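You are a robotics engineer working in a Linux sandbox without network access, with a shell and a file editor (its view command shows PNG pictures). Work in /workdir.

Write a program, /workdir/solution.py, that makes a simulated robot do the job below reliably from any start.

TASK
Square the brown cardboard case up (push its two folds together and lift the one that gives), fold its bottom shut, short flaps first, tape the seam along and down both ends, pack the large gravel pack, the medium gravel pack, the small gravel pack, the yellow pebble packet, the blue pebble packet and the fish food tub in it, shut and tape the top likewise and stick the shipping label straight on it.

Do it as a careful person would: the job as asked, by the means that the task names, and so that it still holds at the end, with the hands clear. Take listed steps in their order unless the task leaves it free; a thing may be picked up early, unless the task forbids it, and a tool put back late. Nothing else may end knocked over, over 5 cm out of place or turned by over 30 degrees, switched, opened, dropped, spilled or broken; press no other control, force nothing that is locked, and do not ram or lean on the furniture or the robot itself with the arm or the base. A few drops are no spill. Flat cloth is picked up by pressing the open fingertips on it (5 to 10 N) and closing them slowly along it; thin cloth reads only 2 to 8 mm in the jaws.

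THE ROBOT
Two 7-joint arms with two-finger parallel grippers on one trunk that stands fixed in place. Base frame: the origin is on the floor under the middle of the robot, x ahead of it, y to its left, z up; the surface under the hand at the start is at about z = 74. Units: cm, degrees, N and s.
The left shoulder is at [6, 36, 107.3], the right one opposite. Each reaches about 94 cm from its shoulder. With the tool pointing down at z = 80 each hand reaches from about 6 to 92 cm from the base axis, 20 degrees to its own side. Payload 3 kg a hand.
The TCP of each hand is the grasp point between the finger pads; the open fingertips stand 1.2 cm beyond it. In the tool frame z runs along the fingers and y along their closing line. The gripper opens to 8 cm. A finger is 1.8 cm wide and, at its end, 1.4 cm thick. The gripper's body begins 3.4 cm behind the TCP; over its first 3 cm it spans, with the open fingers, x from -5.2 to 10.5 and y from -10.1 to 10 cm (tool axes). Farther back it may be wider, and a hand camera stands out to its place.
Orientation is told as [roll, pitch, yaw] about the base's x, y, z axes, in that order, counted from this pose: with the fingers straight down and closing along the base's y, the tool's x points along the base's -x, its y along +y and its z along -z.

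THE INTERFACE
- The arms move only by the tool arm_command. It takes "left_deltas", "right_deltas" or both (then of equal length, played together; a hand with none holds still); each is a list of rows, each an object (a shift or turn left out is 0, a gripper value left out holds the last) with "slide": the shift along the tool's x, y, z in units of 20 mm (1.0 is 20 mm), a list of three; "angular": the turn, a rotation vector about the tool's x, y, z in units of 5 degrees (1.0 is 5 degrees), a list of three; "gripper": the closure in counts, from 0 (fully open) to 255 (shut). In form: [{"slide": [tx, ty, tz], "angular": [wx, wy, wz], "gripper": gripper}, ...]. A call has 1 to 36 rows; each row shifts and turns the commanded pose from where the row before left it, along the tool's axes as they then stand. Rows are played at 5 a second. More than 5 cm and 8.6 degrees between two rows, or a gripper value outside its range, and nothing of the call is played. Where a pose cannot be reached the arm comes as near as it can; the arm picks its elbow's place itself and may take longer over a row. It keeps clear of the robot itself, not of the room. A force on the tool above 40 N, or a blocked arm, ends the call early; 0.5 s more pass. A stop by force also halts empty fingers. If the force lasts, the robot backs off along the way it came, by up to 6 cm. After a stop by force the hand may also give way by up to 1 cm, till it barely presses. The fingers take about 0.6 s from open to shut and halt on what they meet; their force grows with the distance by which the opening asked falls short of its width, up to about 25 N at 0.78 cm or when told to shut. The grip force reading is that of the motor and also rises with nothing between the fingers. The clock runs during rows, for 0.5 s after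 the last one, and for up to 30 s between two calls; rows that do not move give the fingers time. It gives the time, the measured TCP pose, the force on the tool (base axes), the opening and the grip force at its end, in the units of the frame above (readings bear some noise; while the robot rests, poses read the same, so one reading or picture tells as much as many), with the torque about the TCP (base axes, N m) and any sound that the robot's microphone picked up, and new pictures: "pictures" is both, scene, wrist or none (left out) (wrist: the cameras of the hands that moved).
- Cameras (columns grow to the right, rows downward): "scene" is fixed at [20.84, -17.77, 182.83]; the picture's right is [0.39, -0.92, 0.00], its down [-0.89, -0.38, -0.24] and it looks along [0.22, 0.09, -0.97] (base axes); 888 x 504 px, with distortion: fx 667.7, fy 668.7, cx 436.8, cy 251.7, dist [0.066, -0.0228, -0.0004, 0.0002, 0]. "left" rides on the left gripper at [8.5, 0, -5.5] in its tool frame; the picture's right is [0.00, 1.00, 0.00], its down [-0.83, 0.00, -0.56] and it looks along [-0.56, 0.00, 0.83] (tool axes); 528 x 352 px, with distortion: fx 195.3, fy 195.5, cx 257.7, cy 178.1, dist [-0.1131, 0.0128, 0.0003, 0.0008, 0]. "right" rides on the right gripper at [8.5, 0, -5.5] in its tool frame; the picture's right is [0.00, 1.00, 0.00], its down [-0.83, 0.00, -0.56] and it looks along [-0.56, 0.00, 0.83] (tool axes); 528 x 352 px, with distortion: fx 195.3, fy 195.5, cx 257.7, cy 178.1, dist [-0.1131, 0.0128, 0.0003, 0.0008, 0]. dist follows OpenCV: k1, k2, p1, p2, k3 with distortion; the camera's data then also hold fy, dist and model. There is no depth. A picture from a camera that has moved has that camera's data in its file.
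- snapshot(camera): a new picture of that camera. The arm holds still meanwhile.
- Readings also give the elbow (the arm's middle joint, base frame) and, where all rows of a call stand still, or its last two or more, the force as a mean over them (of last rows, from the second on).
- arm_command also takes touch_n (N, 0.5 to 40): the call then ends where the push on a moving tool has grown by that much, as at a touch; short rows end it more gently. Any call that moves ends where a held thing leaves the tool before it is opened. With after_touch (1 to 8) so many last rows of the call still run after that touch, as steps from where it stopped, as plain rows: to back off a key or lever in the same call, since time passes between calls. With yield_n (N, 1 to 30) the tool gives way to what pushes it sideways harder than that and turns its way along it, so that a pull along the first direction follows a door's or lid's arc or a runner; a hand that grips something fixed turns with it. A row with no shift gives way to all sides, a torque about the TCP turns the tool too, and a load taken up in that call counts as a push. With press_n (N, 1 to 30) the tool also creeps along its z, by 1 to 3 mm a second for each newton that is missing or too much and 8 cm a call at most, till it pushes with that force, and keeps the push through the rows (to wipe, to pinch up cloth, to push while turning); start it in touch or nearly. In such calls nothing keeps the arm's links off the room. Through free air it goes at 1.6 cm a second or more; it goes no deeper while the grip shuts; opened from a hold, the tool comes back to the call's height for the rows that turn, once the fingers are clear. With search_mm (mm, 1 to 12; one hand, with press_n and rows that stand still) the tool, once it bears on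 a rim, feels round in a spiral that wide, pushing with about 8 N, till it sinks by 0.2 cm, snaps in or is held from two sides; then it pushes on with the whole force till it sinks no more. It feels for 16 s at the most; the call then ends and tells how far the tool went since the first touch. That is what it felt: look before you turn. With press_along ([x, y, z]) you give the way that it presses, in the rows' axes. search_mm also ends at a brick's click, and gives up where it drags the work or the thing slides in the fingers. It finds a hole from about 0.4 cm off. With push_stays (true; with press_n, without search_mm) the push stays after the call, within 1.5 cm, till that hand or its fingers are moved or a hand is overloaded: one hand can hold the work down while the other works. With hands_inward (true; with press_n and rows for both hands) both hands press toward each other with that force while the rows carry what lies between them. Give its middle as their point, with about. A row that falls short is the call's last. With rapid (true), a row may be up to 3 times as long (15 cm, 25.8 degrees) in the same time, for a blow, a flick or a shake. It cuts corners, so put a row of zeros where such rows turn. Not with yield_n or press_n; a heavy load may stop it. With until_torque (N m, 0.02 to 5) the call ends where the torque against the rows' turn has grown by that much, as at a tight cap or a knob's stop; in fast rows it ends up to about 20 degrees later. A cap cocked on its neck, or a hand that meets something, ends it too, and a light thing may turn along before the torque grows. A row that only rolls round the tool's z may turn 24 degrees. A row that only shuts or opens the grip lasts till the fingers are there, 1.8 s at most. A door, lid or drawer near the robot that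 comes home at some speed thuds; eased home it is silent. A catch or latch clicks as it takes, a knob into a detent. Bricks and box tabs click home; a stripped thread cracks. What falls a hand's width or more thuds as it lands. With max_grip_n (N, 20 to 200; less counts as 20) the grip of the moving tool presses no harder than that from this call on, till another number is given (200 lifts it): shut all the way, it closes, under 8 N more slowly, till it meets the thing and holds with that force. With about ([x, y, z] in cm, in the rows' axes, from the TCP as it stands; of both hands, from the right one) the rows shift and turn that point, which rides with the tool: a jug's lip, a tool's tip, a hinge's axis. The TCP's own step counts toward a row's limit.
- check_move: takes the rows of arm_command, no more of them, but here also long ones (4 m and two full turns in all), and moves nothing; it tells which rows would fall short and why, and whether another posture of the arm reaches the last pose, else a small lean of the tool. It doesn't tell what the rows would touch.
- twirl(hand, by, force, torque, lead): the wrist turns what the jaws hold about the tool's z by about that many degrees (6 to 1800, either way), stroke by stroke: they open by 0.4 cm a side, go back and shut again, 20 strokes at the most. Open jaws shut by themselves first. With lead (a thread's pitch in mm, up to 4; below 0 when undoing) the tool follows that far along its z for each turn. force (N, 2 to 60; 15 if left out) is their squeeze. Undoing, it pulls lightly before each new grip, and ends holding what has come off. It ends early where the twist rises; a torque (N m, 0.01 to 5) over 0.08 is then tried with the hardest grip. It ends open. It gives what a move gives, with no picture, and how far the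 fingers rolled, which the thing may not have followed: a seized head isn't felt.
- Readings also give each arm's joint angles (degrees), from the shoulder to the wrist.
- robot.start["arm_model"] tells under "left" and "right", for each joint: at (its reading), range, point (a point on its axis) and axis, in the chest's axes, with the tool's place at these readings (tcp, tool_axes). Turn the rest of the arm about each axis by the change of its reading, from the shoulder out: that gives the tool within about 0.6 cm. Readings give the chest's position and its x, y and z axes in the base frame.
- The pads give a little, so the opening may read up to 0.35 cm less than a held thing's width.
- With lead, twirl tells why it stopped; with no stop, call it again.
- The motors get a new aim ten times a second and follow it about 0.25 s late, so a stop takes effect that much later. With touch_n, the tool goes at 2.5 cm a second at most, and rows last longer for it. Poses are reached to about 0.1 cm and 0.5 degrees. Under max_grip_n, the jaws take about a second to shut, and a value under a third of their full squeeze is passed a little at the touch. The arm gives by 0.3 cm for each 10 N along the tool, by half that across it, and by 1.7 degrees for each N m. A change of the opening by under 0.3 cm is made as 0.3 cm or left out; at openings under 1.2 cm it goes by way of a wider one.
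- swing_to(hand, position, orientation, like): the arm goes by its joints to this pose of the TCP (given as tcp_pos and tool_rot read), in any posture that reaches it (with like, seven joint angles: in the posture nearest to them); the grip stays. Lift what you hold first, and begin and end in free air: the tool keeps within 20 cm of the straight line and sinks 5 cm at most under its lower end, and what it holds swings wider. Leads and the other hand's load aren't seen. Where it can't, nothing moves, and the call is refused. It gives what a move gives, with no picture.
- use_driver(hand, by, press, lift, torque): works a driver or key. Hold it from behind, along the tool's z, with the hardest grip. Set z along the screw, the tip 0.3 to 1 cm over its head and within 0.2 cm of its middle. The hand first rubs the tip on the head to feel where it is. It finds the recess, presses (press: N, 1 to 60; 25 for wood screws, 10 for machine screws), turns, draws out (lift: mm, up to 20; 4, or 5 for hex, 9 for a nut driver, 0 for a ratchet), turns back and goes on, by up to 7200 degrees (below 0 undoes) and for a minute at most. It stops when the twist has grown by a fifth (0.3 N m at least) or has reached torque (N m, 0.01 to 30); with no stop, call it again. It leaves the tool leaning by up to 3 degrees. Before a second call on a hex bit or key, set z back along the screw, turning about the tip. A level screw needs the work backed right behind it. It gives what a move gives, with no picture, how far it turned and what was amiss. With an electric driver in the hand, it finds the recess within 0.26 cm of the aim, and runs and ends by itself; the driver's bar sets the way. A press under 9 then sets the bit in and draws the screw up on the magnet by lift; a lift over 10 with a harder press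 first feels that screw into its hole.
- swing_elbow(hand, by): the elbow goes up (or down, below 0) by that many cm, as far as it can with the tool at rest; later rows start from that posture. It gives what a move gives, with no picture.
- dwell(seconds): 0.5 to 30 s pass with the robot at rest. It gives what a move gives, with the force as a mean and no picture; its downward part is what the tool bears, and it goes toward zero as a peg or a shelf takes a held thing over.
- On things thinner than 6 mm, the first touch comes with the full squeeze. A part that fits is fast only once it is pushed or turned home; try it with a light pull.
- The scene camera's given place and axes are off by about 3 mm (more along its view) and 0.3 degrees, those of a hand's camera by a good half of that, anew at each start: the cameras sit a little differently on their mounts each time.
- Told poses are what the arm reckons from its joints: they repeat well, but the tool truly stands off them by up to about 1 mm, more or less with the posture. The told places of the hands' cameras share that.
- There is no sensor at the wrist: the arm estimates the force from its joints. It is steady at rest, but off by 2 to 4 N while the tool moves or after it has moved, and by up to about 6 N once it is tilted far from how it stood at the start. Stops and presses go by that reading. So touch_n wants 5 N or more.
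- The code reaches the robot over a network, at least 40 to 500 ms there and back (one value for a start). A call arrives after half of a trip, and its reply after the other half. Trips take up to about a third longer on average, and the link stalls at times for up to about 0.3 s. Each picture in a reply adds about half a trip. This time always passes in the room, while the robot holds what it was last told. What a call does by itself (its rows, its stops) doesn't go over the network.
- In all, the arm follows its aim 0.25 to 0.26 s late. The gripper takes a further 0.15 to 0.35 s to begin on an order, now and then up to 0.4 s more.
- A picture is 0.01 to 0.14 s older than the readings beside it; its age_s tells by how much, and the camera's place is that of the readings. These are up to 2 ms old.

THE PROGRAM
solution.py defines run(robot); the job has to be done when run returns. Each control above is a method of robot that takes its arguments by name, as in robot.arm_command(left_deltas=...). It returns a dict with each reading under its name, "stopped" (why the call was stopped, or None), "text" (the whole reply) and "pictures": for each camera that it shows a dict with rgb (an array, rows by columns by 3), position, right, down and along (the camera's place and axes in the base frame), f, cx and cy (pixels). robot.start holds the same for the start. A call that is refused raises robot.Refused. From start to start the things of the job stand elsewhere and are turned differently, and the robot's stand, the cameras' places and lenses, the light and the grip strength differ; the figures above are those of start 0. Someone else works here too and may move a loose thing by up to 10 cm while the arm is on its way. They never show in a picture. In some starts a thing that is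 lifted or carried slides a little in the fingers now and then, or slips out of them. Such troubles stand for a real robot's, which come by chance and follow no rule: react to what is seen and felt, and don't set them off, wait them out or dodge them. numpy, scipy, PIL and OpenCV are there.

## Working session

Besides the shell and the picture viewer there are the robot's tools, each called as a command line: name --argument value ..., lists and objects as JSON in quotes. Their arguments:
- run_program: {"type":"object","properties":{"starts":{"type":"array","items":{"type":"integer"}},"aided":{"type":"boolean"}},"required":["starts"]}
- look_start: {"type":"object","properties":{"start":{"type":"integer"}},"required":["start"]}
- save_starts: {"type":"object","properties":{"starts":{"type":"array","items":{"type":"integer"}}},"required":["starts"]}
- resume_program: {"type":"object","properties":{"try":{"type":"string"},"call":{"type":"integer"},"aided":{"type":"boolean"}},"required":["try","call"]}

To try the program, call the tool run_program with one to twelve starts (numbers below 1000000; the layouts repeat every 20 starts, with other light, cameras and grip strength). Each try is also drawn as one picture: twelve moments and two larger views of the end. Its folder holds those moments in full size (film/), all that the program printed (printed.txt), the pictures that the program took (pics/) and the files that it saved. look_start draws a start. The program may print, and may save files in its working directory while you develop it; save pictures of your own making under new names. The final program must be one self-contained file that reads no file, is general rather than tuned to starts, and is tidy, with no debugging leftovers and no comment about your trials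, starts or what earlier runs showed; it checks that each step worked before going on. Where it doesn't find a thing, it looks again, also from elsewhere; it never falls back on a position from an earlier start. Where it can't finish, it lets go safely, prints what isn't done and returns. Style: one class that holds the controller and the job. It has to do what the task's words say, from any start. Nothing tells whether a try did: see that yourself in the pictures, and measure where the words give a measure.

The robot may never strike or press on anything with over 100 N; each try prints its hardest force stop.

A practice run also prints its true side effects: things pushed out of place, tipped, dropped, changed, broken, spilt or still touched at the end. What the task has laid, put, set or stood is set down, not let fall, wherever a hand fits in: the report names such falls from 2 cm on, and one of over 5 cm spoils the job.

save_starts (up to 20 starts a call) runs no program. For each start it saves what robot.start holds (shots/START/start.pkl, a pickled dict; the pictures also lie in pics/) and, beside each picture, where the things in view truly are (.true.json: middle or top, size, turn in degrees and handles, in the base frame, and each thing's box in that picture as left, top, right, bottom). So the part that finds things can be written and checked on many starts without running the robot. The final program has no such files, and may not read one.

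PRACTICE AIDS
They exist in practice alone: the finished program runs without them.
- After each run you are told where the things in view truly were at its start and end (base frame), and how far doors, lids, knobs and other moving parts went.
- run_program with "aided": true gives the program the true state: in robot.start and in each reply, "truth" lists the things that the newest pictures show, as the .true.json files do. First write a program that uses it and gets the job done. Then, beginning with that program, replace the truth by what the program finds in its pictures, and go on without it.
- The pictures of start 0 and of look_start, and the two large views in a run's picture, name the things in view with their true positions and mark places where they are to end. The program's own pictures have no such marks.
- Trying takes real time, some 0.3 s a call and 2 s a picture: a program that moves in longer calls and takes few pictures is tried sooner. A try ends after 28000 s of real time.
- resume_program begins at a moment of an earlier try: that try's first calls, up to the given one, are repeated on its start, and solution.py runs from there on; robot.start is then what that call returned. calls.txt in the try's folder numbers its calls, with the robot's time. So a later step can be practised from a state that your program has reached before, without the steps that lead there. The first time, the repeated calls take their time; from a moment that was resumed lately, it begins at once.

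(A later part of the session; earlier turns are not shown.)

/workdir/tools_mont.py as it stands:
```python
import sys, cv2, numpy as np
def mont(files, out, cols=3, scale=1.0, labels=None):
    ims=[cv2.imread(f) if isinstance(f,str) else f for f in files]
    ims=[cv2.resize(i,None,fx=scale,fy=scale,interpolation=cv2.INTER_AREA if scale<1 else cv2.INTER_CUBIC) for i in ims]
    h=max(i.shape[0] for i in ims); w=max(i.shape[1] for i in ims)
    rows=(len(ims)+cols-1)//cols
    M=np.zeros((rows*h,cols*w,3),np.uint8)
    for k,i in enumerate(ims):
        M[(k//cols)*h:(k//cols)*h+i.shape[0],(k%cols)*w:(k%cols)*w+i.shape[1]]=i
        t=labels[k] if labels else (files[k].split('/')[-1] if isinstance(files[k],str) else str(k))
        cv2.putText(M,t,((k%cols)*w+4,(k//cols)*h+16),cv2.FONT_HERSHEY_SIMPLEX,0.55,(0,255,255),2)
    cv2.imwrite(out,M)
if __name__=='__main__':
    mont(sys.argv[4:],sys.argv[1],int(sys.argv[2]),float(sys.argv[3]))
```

View /workdir/tmp/scenes.png

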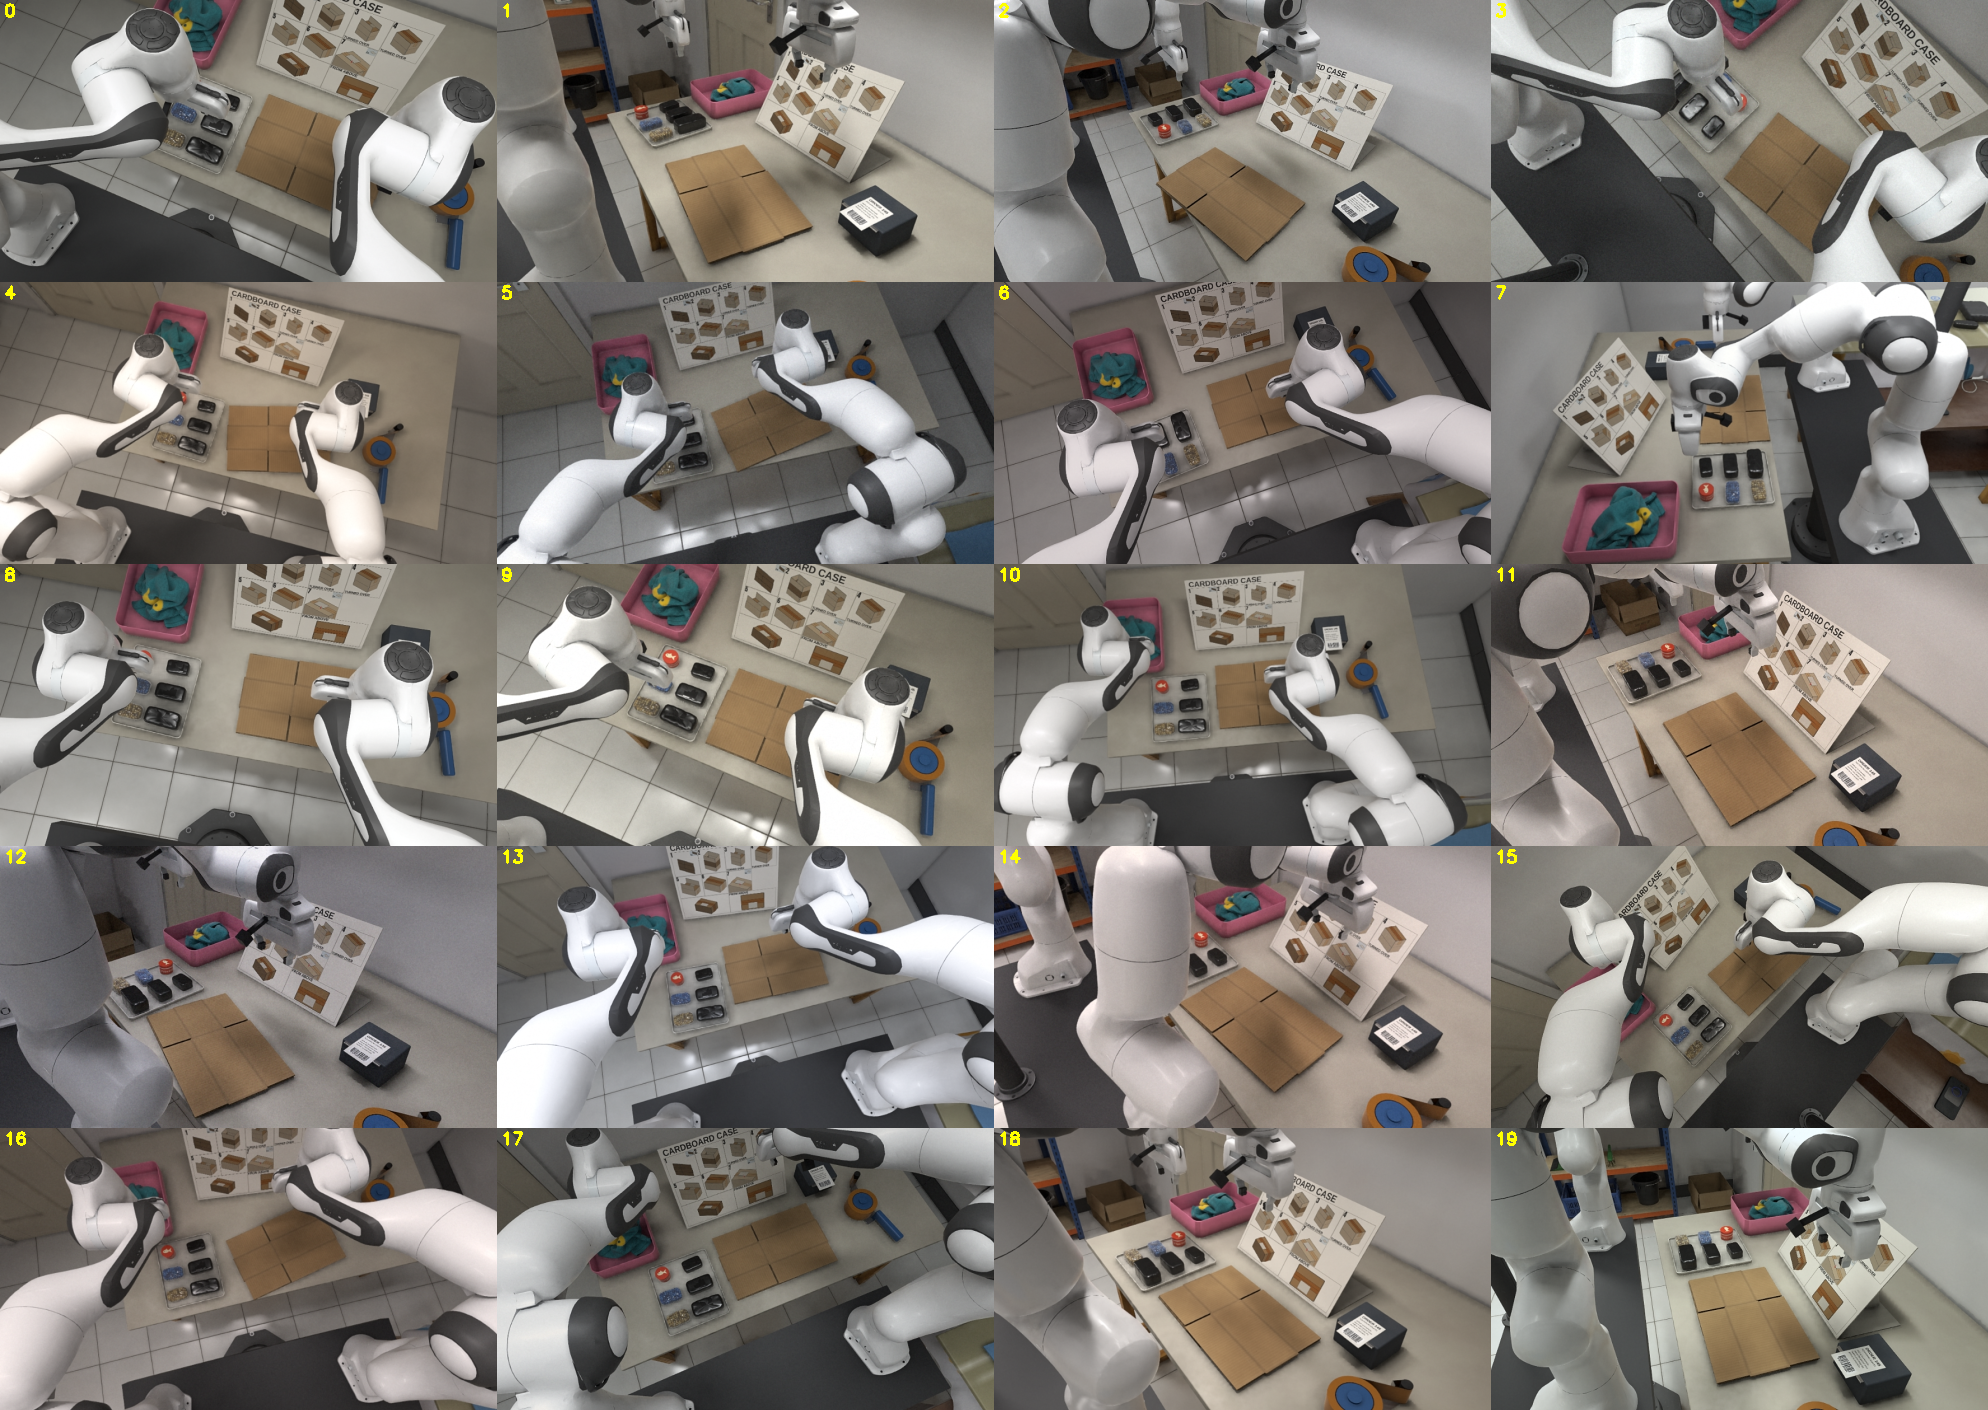

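View /workdir/tmp/rights.png

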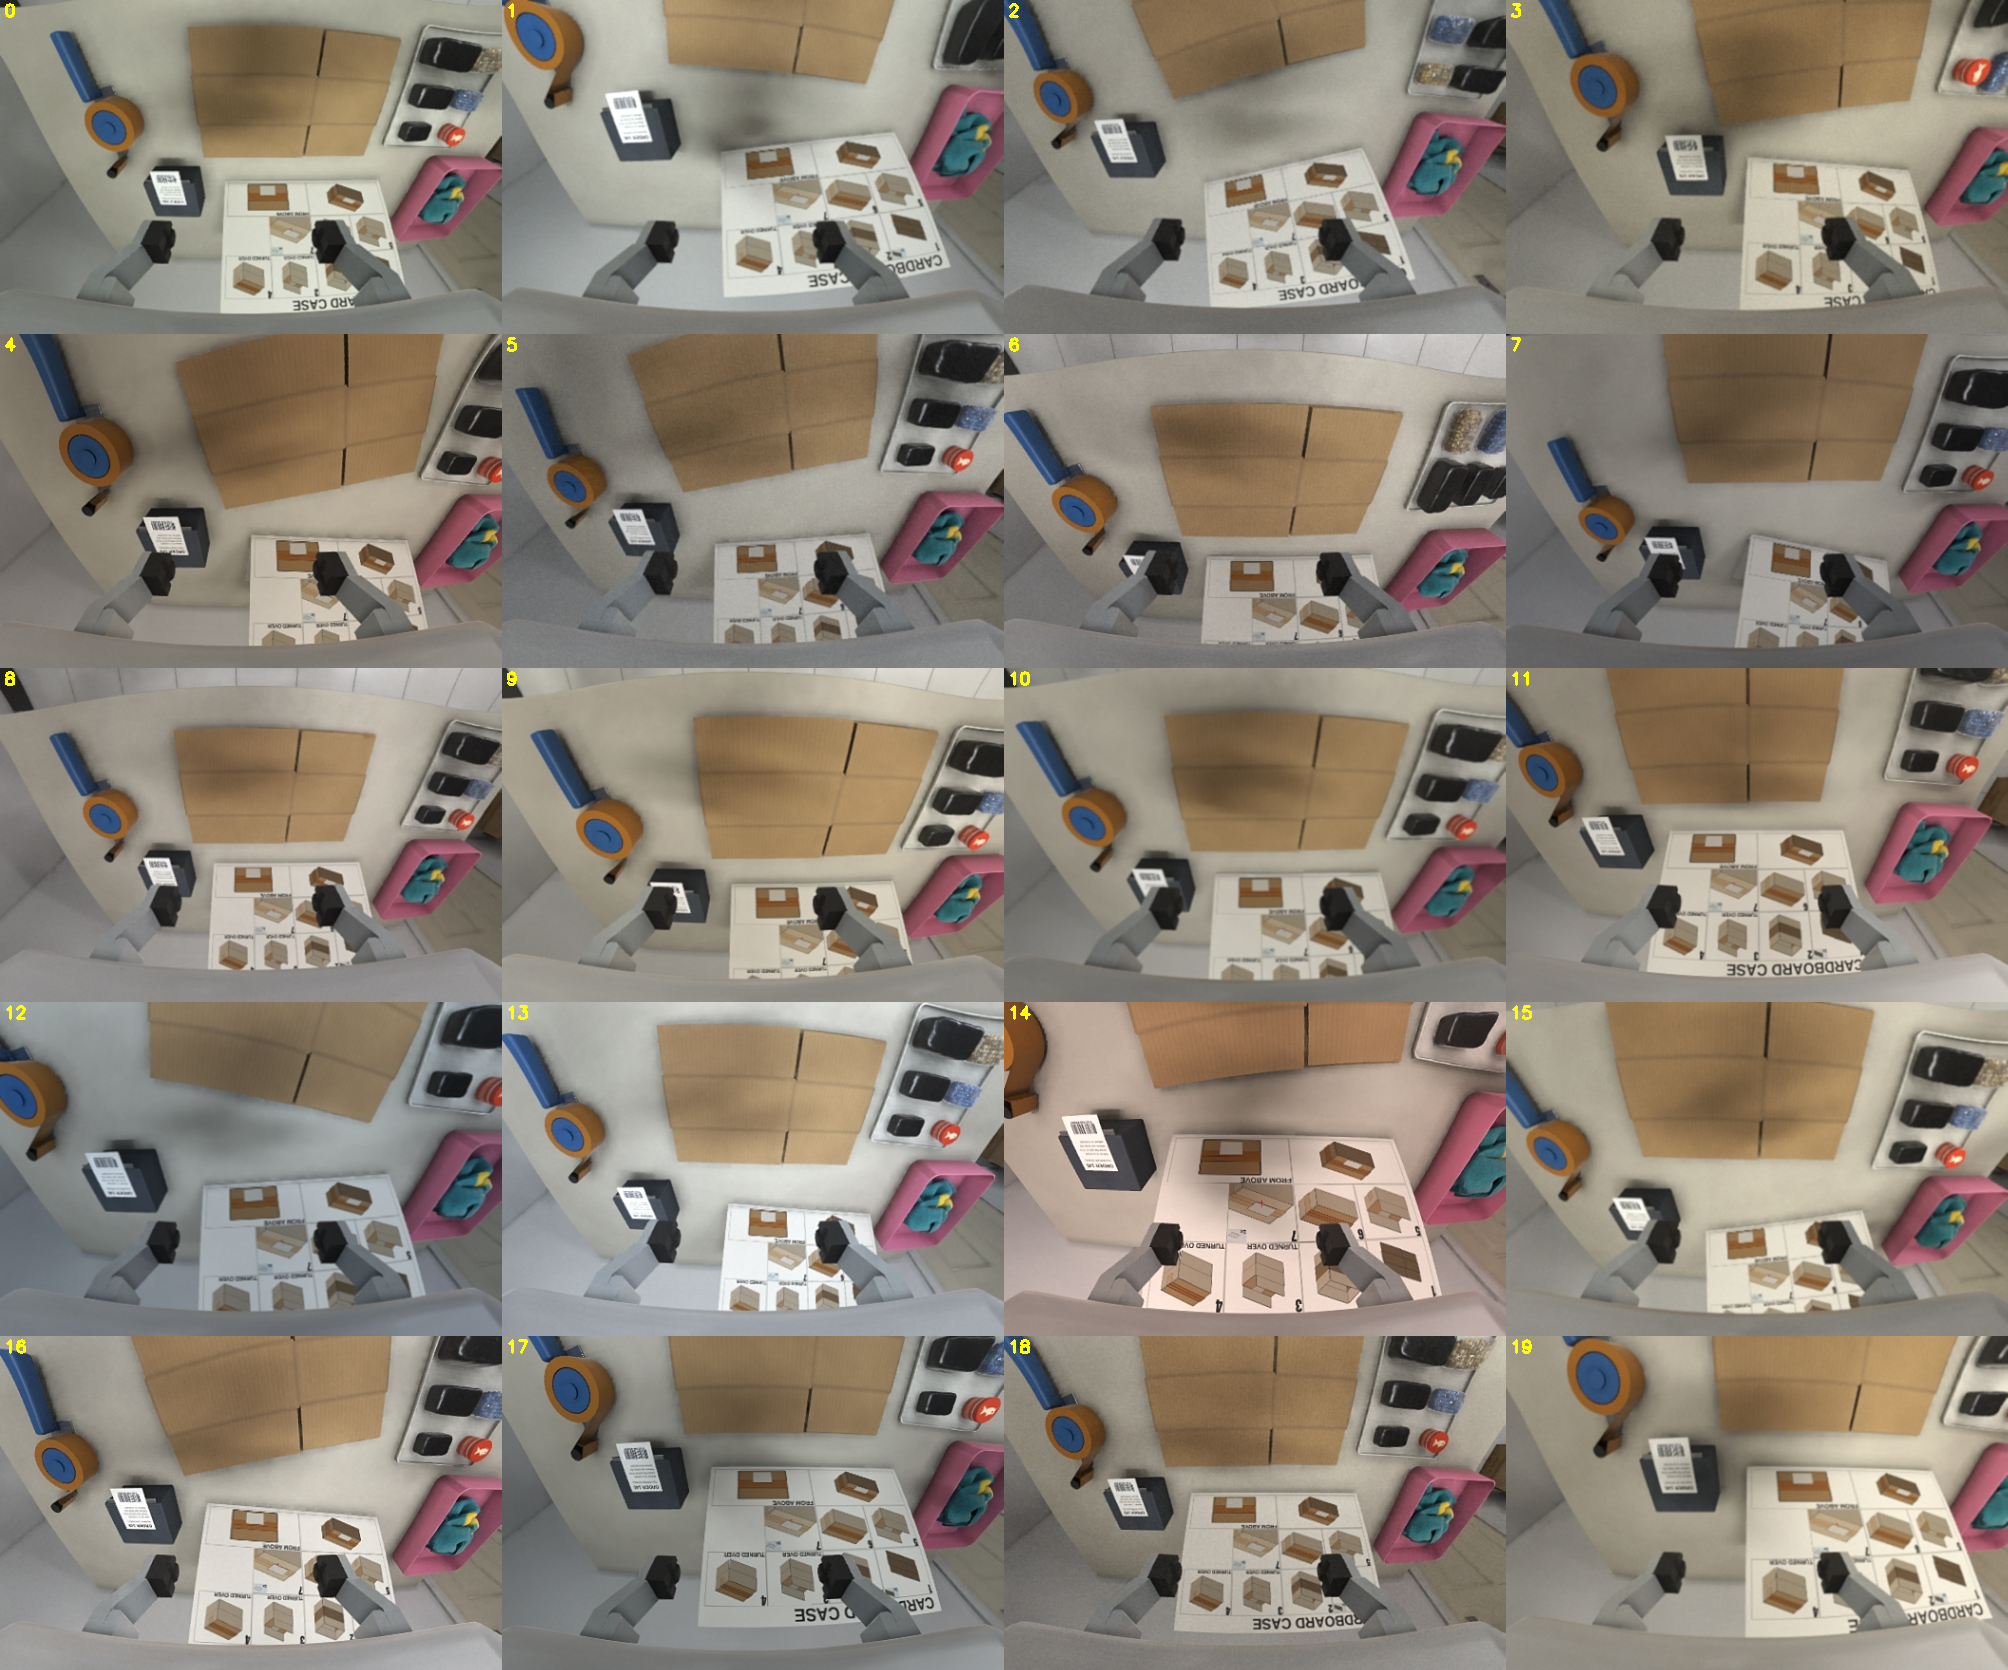

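```bash
cd /workdir; cat > lib0.py <<'E'
import numpy as np, cv2, math, pickle, os
from scipy.spatial.transform import Rotation as Rot
R0=np.diag([-1.,1,-1])
def rot(r=0,p=0,y=0): return Rot.from_euler('xyz',[r,p,y],degrees=True).as_matrix()@R0
def rpy(R): return Rot.from_matrix(R@R0.T).as_euler('xyz',degrees=True)
def unit(v): v=np.array(v,float); return v/np.linalg.norm(v)
def frame(z,x):
    z=unit(z); x=np.array(x,float); x=unit(x-z*(x@z)); return np.column_stack([x,np.cross(z,x),z])
def camframe(target,campos,down):
    a=unit(np.array(target,float)-campos); d=np.array(down,float); d=unit(d-a*(d@a)); r=np.cross(d,a)
    C=np.column_stack([r,d,a]); Ct=np.column_stack([[0,1,0],unit([-.827,0,-.563]),unit([-.563,0,.827])])
    R=C@Ct.T
    return np.array(campos,float)-R@np.array([8.5,0,-5.5]),R
def V(*a): return np.array(a,float)
class B:
    def __init__(s,robot):
        s.r=robot; s.o=robot.start; s.n=0
    def pos(s,h): return np.array(s.o[h+'_tcp_pos'],float)
    def R(s,h): return rot(*s.o[h+'_tool_rot'])
    def rows(s,h,way,n,g=None):
        p,R=s.pos(h),s.R(h); out=[]
        for (p1,R1),k in zip(way,n):
            p1=p if p1 is None else np.array(p1,float); R1=R if R1 is None else R1
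            w=Rot.from_matrix(R.T@R1).as_rotvec()/k; d=(p1-p)/k
            for i in range(k):
                row={'slide':[float(x) for x in R.T@d/2],'angular':[float(x) for x in np.degrees(w)/5]}
                if g is not None: row['gripper']=int(g)
                out.append(row); R=R@Rot.from_rotvec(w).as_matrix()
            p=p1
        return out
    def count(s,h,way,step,ang):
        p,R=s.pos(h),s.R(h); n=[]
        for p1,R1 in way:
            p1=p if p1 is None else np.array(p1,float); R1=R if R1 is None else R1
            n.append(max(1,math.ceil(np.linalg.norm(p1-p)/step),math.ceil(np.degrees(Rot.from_matrix(R.T@R1).magnitude())/ang))); p,R=p1,R1
        return n
    def path(s,left=None,right=None,step=4,ang=8,g={},**kw):
        W={h:w for h,w in (('left',left),('right',right)) if w is not None}
        ns=[s.count(h,w,step,ang) for h,w in W.items()]
        n=[max(x) for x in zip(*ns)]
        rows={h:s.rows(h,w,n,g.get(h)) for h,w in W.items()}
        N=sum(n)
        for i in range(0,N,36):
            k=dict(kw)
            if i+36<N: k.pop('pictures',None)
            s.o=s.r.arm_command(**{h+'_deltas':r[i:i+36] for h,r in rows.items()},**k)
            if s.o['stopped']: print('  stopped:',s.o['stopped']); break
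        else:
            for h,w in W.items():
                if w[-1][0] is not None and np.linalg.norm(s.pos(h)-w[-1][0])>1 and 'press_n' not in kw: print('  short',h,s.pos(h),w[-1][0])
        return s.o
    def go(s,h,p=None,R=None,g=None,**kw): return s.path(**{h:[(p,R)]},g={h:g},**kw)
    def grip(s,h,g,n=3,**kw):
        s.o=s.r.arm_command(**{h+'_deltas':[{'gripper':int(g)}]*n},**kw); return s.o
    def swing(s,h,p,R,like=None):
        k={} if like is None else {'like':[float(x) for x in like]}
        s.o=s.r.swing_to(hand=h,position=[float(x) for x in p],orientation=[float(x) for x in rpy(R)],**k); return s.o
    def snap(s,c,name=None):
        o=s.r.snapshot(camera=c); p=o['pictures'][c]
        if name:
            cv2.imwrite(name+'.png',p['rgb'][:,:,::-1]); pickle.dump((p,o.get('truth')),open(name+'.pkl','wb'))
        s.last=o
        return p
    def st(s,tag=''):
        o=s.o
        print(tag,'t=%.1f'%o['clock'],' | '.join('%s p%s r%s F%s w%.2f'%(h[0],o[h+'_tcp_pos'],o[h+'_tool_rot'],o[h+'_contact_force'],o[h+'_width']) for h in ('left','right')))
E
cat > mk.sh <<'E'
#!/bin/bash
cat "$@" > /workdir/solution.py
E
chmod +x mk.sh
cat > e1.py <<'E'
def run(robot):
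    b=B(robot); print(os.getcwd(), [k for k in dir(robot) if k[0]!='_'])
    print(robot.start.get('truth'))
    b.path(left=[(V(40,25,110),rot())],right=[(V(45,-20,110),rot())])
    for i,(t,c) in enumerate([((76,-20,88),(58,-20,101)),((78,-12,92),(65,-12,102)),((78,-28,92),(65,-28,102)),((70,-14,80),(58,-14,92)),((70,-28,80),(58,-28,92))]):
        p,R=camframe(t,V(*c),V(1,0,1)); print(p,rpy(R))
        p=p+V(-3,0,2)
        b.go('right',p,R); b.st(); print(b.o['right_joint angles']); b.snap('right','sheet%d'%i)
    print(b.o['text'])
    b.go('right',V(50,-40,100),rot())
    for i,(p,R) in enumerate([(V(64,-55,90),rot()),(V(56,-55,86),rot(0,-40,0)),(V(62,-45,86),rot(0,-20,-70)),(V(52,-70,90),rot()),(V(56,-70,84),rot()),(V(45,-70,84),rot()),(V(52,-62,84),rot(0,-20,-80))]):
        b.go('right',V(*b.pos('right')[:2],95)); b.go('right',V(*p[:2],95),R); b.go('right',p,R); b.st(); b.snap('right','g%d'%i)
    b.go('right',V(45,-60,100),rot()); b.snap('scene','sc')
E
./mk.sh lib0.py e1.py
```

```text
(no output)
```

run_program --starts '[0]' --aided true

```text
start 0: the program ran to its end; ended at 47 s after 42 calls; force stops 0; side effects: none; picture: runs/002_start0/film.png
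truly, at the start (base frame, cm): large gravel pack middle [37.7, 2.0, 76.3], turned -92.0 degrees; brown cardboard case inside top [44.5, -20.0, 82.3], turned -90.0 degrees; medium gravel pack middle [46.0, 2.0, 76.0], turned -89.0 degrees; small gravel pack middle [54.3, 2.0, 75.8], turned -86.0 degrees; yellow pebble packet middle [37.7, 12.7, 75.7], turned -88.0 degrees; blue pebble packet middle [46.0, 12.7, 75.7], turned -93.0 degrees; fish food tub middle [54.3, 12.7, 76.3], turned -90.0 degrees; shipping label middle [66.5, -55.0, 81.5], turned -90.0 degrees; brown cardboard case back wall middle [49.0, -36.0, 75.0], turned to 178.0 degrees (shut 90.0, open 0.0); brown cardboard case back bottom flap middle [40.0, -36.0, 75.0], turned to 0.0 degrees (shut 90.0, open 0.0); brown cardboard case back top flap middle [58.0, -36.0, 75.0], turned to 0.0 degrees (shut 90.0, open 0.0); order tray middle [46.0, 6.5, 74.6], turned -90.0 degrees; brown cardboard case front bottom flap middle [40.0, -20.0, 74.1], turned to 0.0 degrees (shut 90.0, open 0.0); brown cardboard case front top flap middle [58.0, -20.0, 74.1], turned to 0.0 degrees (shut 90.0, open 0.0); brown cardboard case left bottom flap middle [40.3, -16.0, 74.8], turned to 0.0 degrees (shut 90.0, open 0.0); brown cardboard case left wall middle [49.0, -16.0, 74.8], turned to 2.0 degrees (shut 90.0, open 0.0)
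truly, at the end (base frame, cm): large gravel pack middle [37.7, 2.0, 76.3], turned -92.0 degrees; brown cardboard case inside top [44.5, -20.0, 82.3], turned -90.0 degrees; medium gravel pack middle [46.0, 2.0, 76.0], turned -89.0 degrees; small gravel pack middle [54.3, 2.0, 75.8], turned -86.0 degrees; yellow pebble packet middle [37.7, 12.7, 75.7], turned -88.0 degrees; blue pebble packet middle [46.0, 12.7, 75.7], turned -93.0 degrees; fish food tub middle [54.3, 12.7, 76.3], turned -90.0 degrees; shipping label middle [66.5, -55.0, 81.5], turned -90.0 degrees; blue tape gun middle [49.0, -67.0, 76.9], turned 10.0 degrees; brown cardboard case right wall middle [49.0, -40.0, 74.4], turned to 2.0 degrees (shut 90.0, open 0.0); brown cardboard case right bottom flap middle [40.3, -40.0, 74.4], turned to -0.0 degrees (shut 90.0, open 0.0); label feeder middle [70.0, -55.0, 77.7], turned -90.0 degrees; brown cardboard case back wall middle [49.0, -36.0, 75.0], turned to 178.0 degrees (shut 90.0, open 0.0); brown cardboard case back bottom flap middle [40.0, -36.0, 75.0], turned to 0.0 degrees (shut 90.0, open 0.0); brown cardboard case back top flap middle [58.0, -36.0, 75.0], turned to 0.0 degrees (shut 90.0, open 0.0); order tray middle [46.0, 6.5, 74.6], turned -90.0 degrees
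truly, parts that move: brown cardboard case back wall turns from 90 (shut) to 0 (open) degrees: 178 at the start, 178 to 178 on the way, 178 at the end; brown cardboard case back bottom flap turns from 90 (shut) to 0 (open) degrees: 0 at the start, 0 to 0 on the way, 0 at the end; brown cardboard case back top flap turns from 90 (shut) to 0 (open) degrees: 0 at the start, 0 to 0 on the way, 0 at the end; brown cardboard case front bottom flap turns from 90 (shut) to 0 (open) degrees: 0 at the start, 0 to 0 on the way, 0 at the end; brown cardboard case front top flap turns from 90 (shut) to 0 (open) degrees: 0 at the start, 0 to 0 on the way, 0 at the end; brown cardboard case left bottom flap turns from 90 (shut) to 0 (open) degrees: 0 at the start, 0 to 0 on the way, 0 at the end; brown cardboard case left wall turns from 90 (shut) to 0 (open) degrees: 2 at the start, 2 to 2 on the way, 2 at the end; brown cardboard case left top flap turns from 90 (shut) to 0 (open) degrees: 0 at the start, 0 to 0 on the way, 0 at the end
05, 109.97] r[0.0, 0.0, 0.0] F[0.5, 0.2, 0.8] w8.02 | r p[71.73, -27.89, 101.43] r[0.3, -18.3, 0.1] F[2.1, 0.7, 0.8] w8.02
[-5.2, 15.4, 13.0, 113.2, -9.3, 33.8, 13.6]
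[ 67.37697635 -14.          88.18262989] [  0.         -10.75398866   0.        ]
 t=8.3 l p[39.92, 25.01, 109.99] r[0.0, 0.0, 0.0] F[-1.7, -0.3, 0.7] w8.02 | r p[64.54, -14.04, 90.18] r[-0.1, -10.8, -0.5] F[0.7, 0.3, 0.8] w8.02
[8.3, 22.8, 12.7, 118.0, -17.2, 30.7, 34.3]
[ 67.37697635 -28.          88.18262989] [  0.         -10.75398866   0.        ]
 t=9.9 l p[39.97, 25.03, 109.96] r[0.0, 0.0, 0.0] F[-1.1, -0.2, 1.2] w8.02 | r p[64.38, -27.96, 90.11] r[0.2, -10.9, 0.2] F[0.5, 2.1, -0.6] w8.02
[-4.8, 17.6, 12.3, 126.8, -11.0, 25.6, 15.8]
clock: 9.9
left_tcp_pos: [39.97, 25.03, 109.96]
left_tool_rot: [0.0, 0.0, 0.0]
left_contact_force: [-1.1, -0.2, 1.2]
left_torque: [0.0, -0.03, -0.04]
left_width: 8.02
left_grip_force: 0.1
left_joint angles: [25.3, -35.9, -6.5, 148.2, -4.1, 67.6, 21.6]
left_elbow: [-4.41, 41.89, 137.72]
right_tcp_pos: [64.38, -27.96, 90.11]
right_tool_rot: [0.2, -10.9, 0.2]
right_contact_force: [0.5, 2.1, -0.6]
right_torque: [-0.32, 0.01, 0.1]
right_width: 8.02
right_grip_force: 0.0
right_joint angles: [-4.8, 17.6, 12.3, 126.8, -11.0, 25.6, 15.8]
right_elbow: [23.3, -35.69, 135.01]
right joints allow a turn about the tool's z of: [150.0, -260.0]
chest position: [0.01, 0.03, 107.29]
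chest axes: [[1.0, -0.0001, -0.0001], [0.0001, 1.0, -0.0002], [0.0001, 0.0002, 1.0]]
 t=15.6 l p[39.95, 25.02, 109.96] r[0.0, 0.0, 0.0] F[-0.7, -1.2, 0.6] w8.02 | r p[64.03, -54.94, 89.89] r[0.1, -0.3, 0.0] F[0.9, 0.1, 0.4] w8.02
 t=19.9 l p[39.92, 25.04, 109.96] r[0.0, 0.0, 0.0] F[-1.1, -1.0, 1.4] w8.02 | r p[56.12, -54.93, 85.95] r[-0.1, -40.3, -0.1] F[1.7, -0.6, 1.4] w8.02
 t=26.0 l p[39.92, 25.03, 109.97] r[0.0, 0.0, 0.0] F[-0.7, -0.4, 0.1] w8.02 | r p[62.08, -44.95, 86.06] r[0.3, -20.2, -69.6] F[0.5, -1.5, 0.9] w8.02
 t=30.9 l p[39.92, 25.04, 109.96] r[0.0, 0.0, 0.0] F[-1.4, -0.5, 1.3] w8.02 | r p[52.02, -70.04, 89.98] r[0.2, -0.1, -0.2] F[0.4, -0.4, 0.7] w8.02
 t=34.4 l p[39.95, 25.02, 109.96] r[0.0, 0.0, 0.0] F[-1.2, -0.7, 1.1] w8.02 | r p[56.01, -70.0, 83.98] r[-0.1, 0.0, -0.1] F[0.9, 0.4, 0.6] w8.02
 t=38.2 l p[39.93, 25.05, 109.99] r[0.0, 0.0, 0.0] F[-0.7, 0.4, 1.1] w8.02 | r p[44.92, -69.98, 84.0] r[-0.1, 0.1, -0.1] F[0.4, 0.9, 1.0] w8.02
 t=43.6 l p[39.93, 25.03, 109.99] r[0.0, 0.0, 0.0] F[-0.6, -0.7, 0.6] w8.02 | r p[51.97, -61.96, 83.99] r[0.0, -20.3, -79.8] F[-0.3, -1.4, 1.0] w8.02
```

```bash
cd /workdir; ls runs/002_start0 runs/002_start0/*/; head -c 600 runs/002_start0/printed.txt; python3 -c "
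from tools_mont import *
import glob
d='runs/002_start0/'
f=sorted(glob.glob(d+'**/sheet*.png',recursive=True)); print(f)
ims=[cv2.imread(x)[::-1,::-1].copy() for x in f]
mont(ims[1:],'tmp/a.png',2,1.8)
f=sorted(glob.glob(d+'**/g?.png',recursive=True)); print(f)
mont(f,'tmp/b.png',3,1.25)
"
```

```text
runs/002_start0:
calls.txt
film
film.png
g0.pkl
g0.png
g1.pkl
g1.png
g2.pkl
g2.png
g3.pkl
g3.png
g4.pkl
g4.png
g5.pkl
g5.png
g6.pkl
g6.png
pics
printed.txt
sc.pkl
sc.png
sheet0.pkl
sheet0.png
sheet1.pkl
sheet1.png
sheet2.pkl
sheet2.png
sheet3.pkl
sheet3.png
sheet4.pkl
sheet4.png
solution.py

runs/002_start0/film/:
00_0s.png
01_5s.png
02_12s.png
03_12s.png
04_19s.png
05_25s.png
06_30s.png
07_36s.png
08_42s.png
09_42s.png
10_47s.png
11_47s.png

runs/002_start0/pics/:
000_left.json
000_left.png
000_right.json
000_right.png
000_scene.json
000_scene.png
003_right.json
003_right.png
005_right.json
005_right.png
008_right.json
008_right.png
010_right.json
010_right.png
012_right.json
012_right.png
018_right.json
018_right.png
023_right.json
023_right.png
028_right.json
028_right.png
033_right.json
033_right.png
037_right.json
037_right.png
042_right.json
042_right.png
047_right.json
047_right.png
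049_scene.json
049_scene.png
/workdir/runs/002_start0 ['Refused', 'start']
[{'name': 'large gravel pack', 'centre': [37.7, 2.0, 76.3], 'size': [10.8, 5.4, 3.9], 'yaw': -92.0, 'tilt': 0, 'foot_top_z': [74.4, 78.3]}, {'name': 'brown cardboard case inside', 'top': [44.5, -20.0, 82.3], 'size': [22.8, 14.8], 'yaw': -90.0}, {'name': 'medium gravel pack', 'centre': [46.0, 2.0, 76.0], 'size': [9.2, 5.0, 3.3], 'yaw': -89.0, 'tilt': 0, 'foot_top_z': [74.4, 77.7]}, {'name': 'small gravel pack', 'centre': [54.3, 2.0, 75.8], 'size': [7.0, 4.4, 2.8], 'yaw': -86.0, 'tilt': 0, 'foot_top_z': [74.4, 77.2]}, {'name': 'yellow pebble packet',['runs/002_start0/sheet0.png', 'runs/002_start0/sheet1.png', 'runs/002_start0/sheet2.png', 'runs/002_start0/sheet3.png', 'runs/002_start0/sheet4.png']
['runs/002_start0/g0.png', 'runs/002_start0/g1.png', 'runs/002_start0/g2.png', 'runs/002_start0/g3.png', 'runs/002_start0/g4.png', 'runs/002_start0/g5.png', 'runs/002_start0/g6.png']
```

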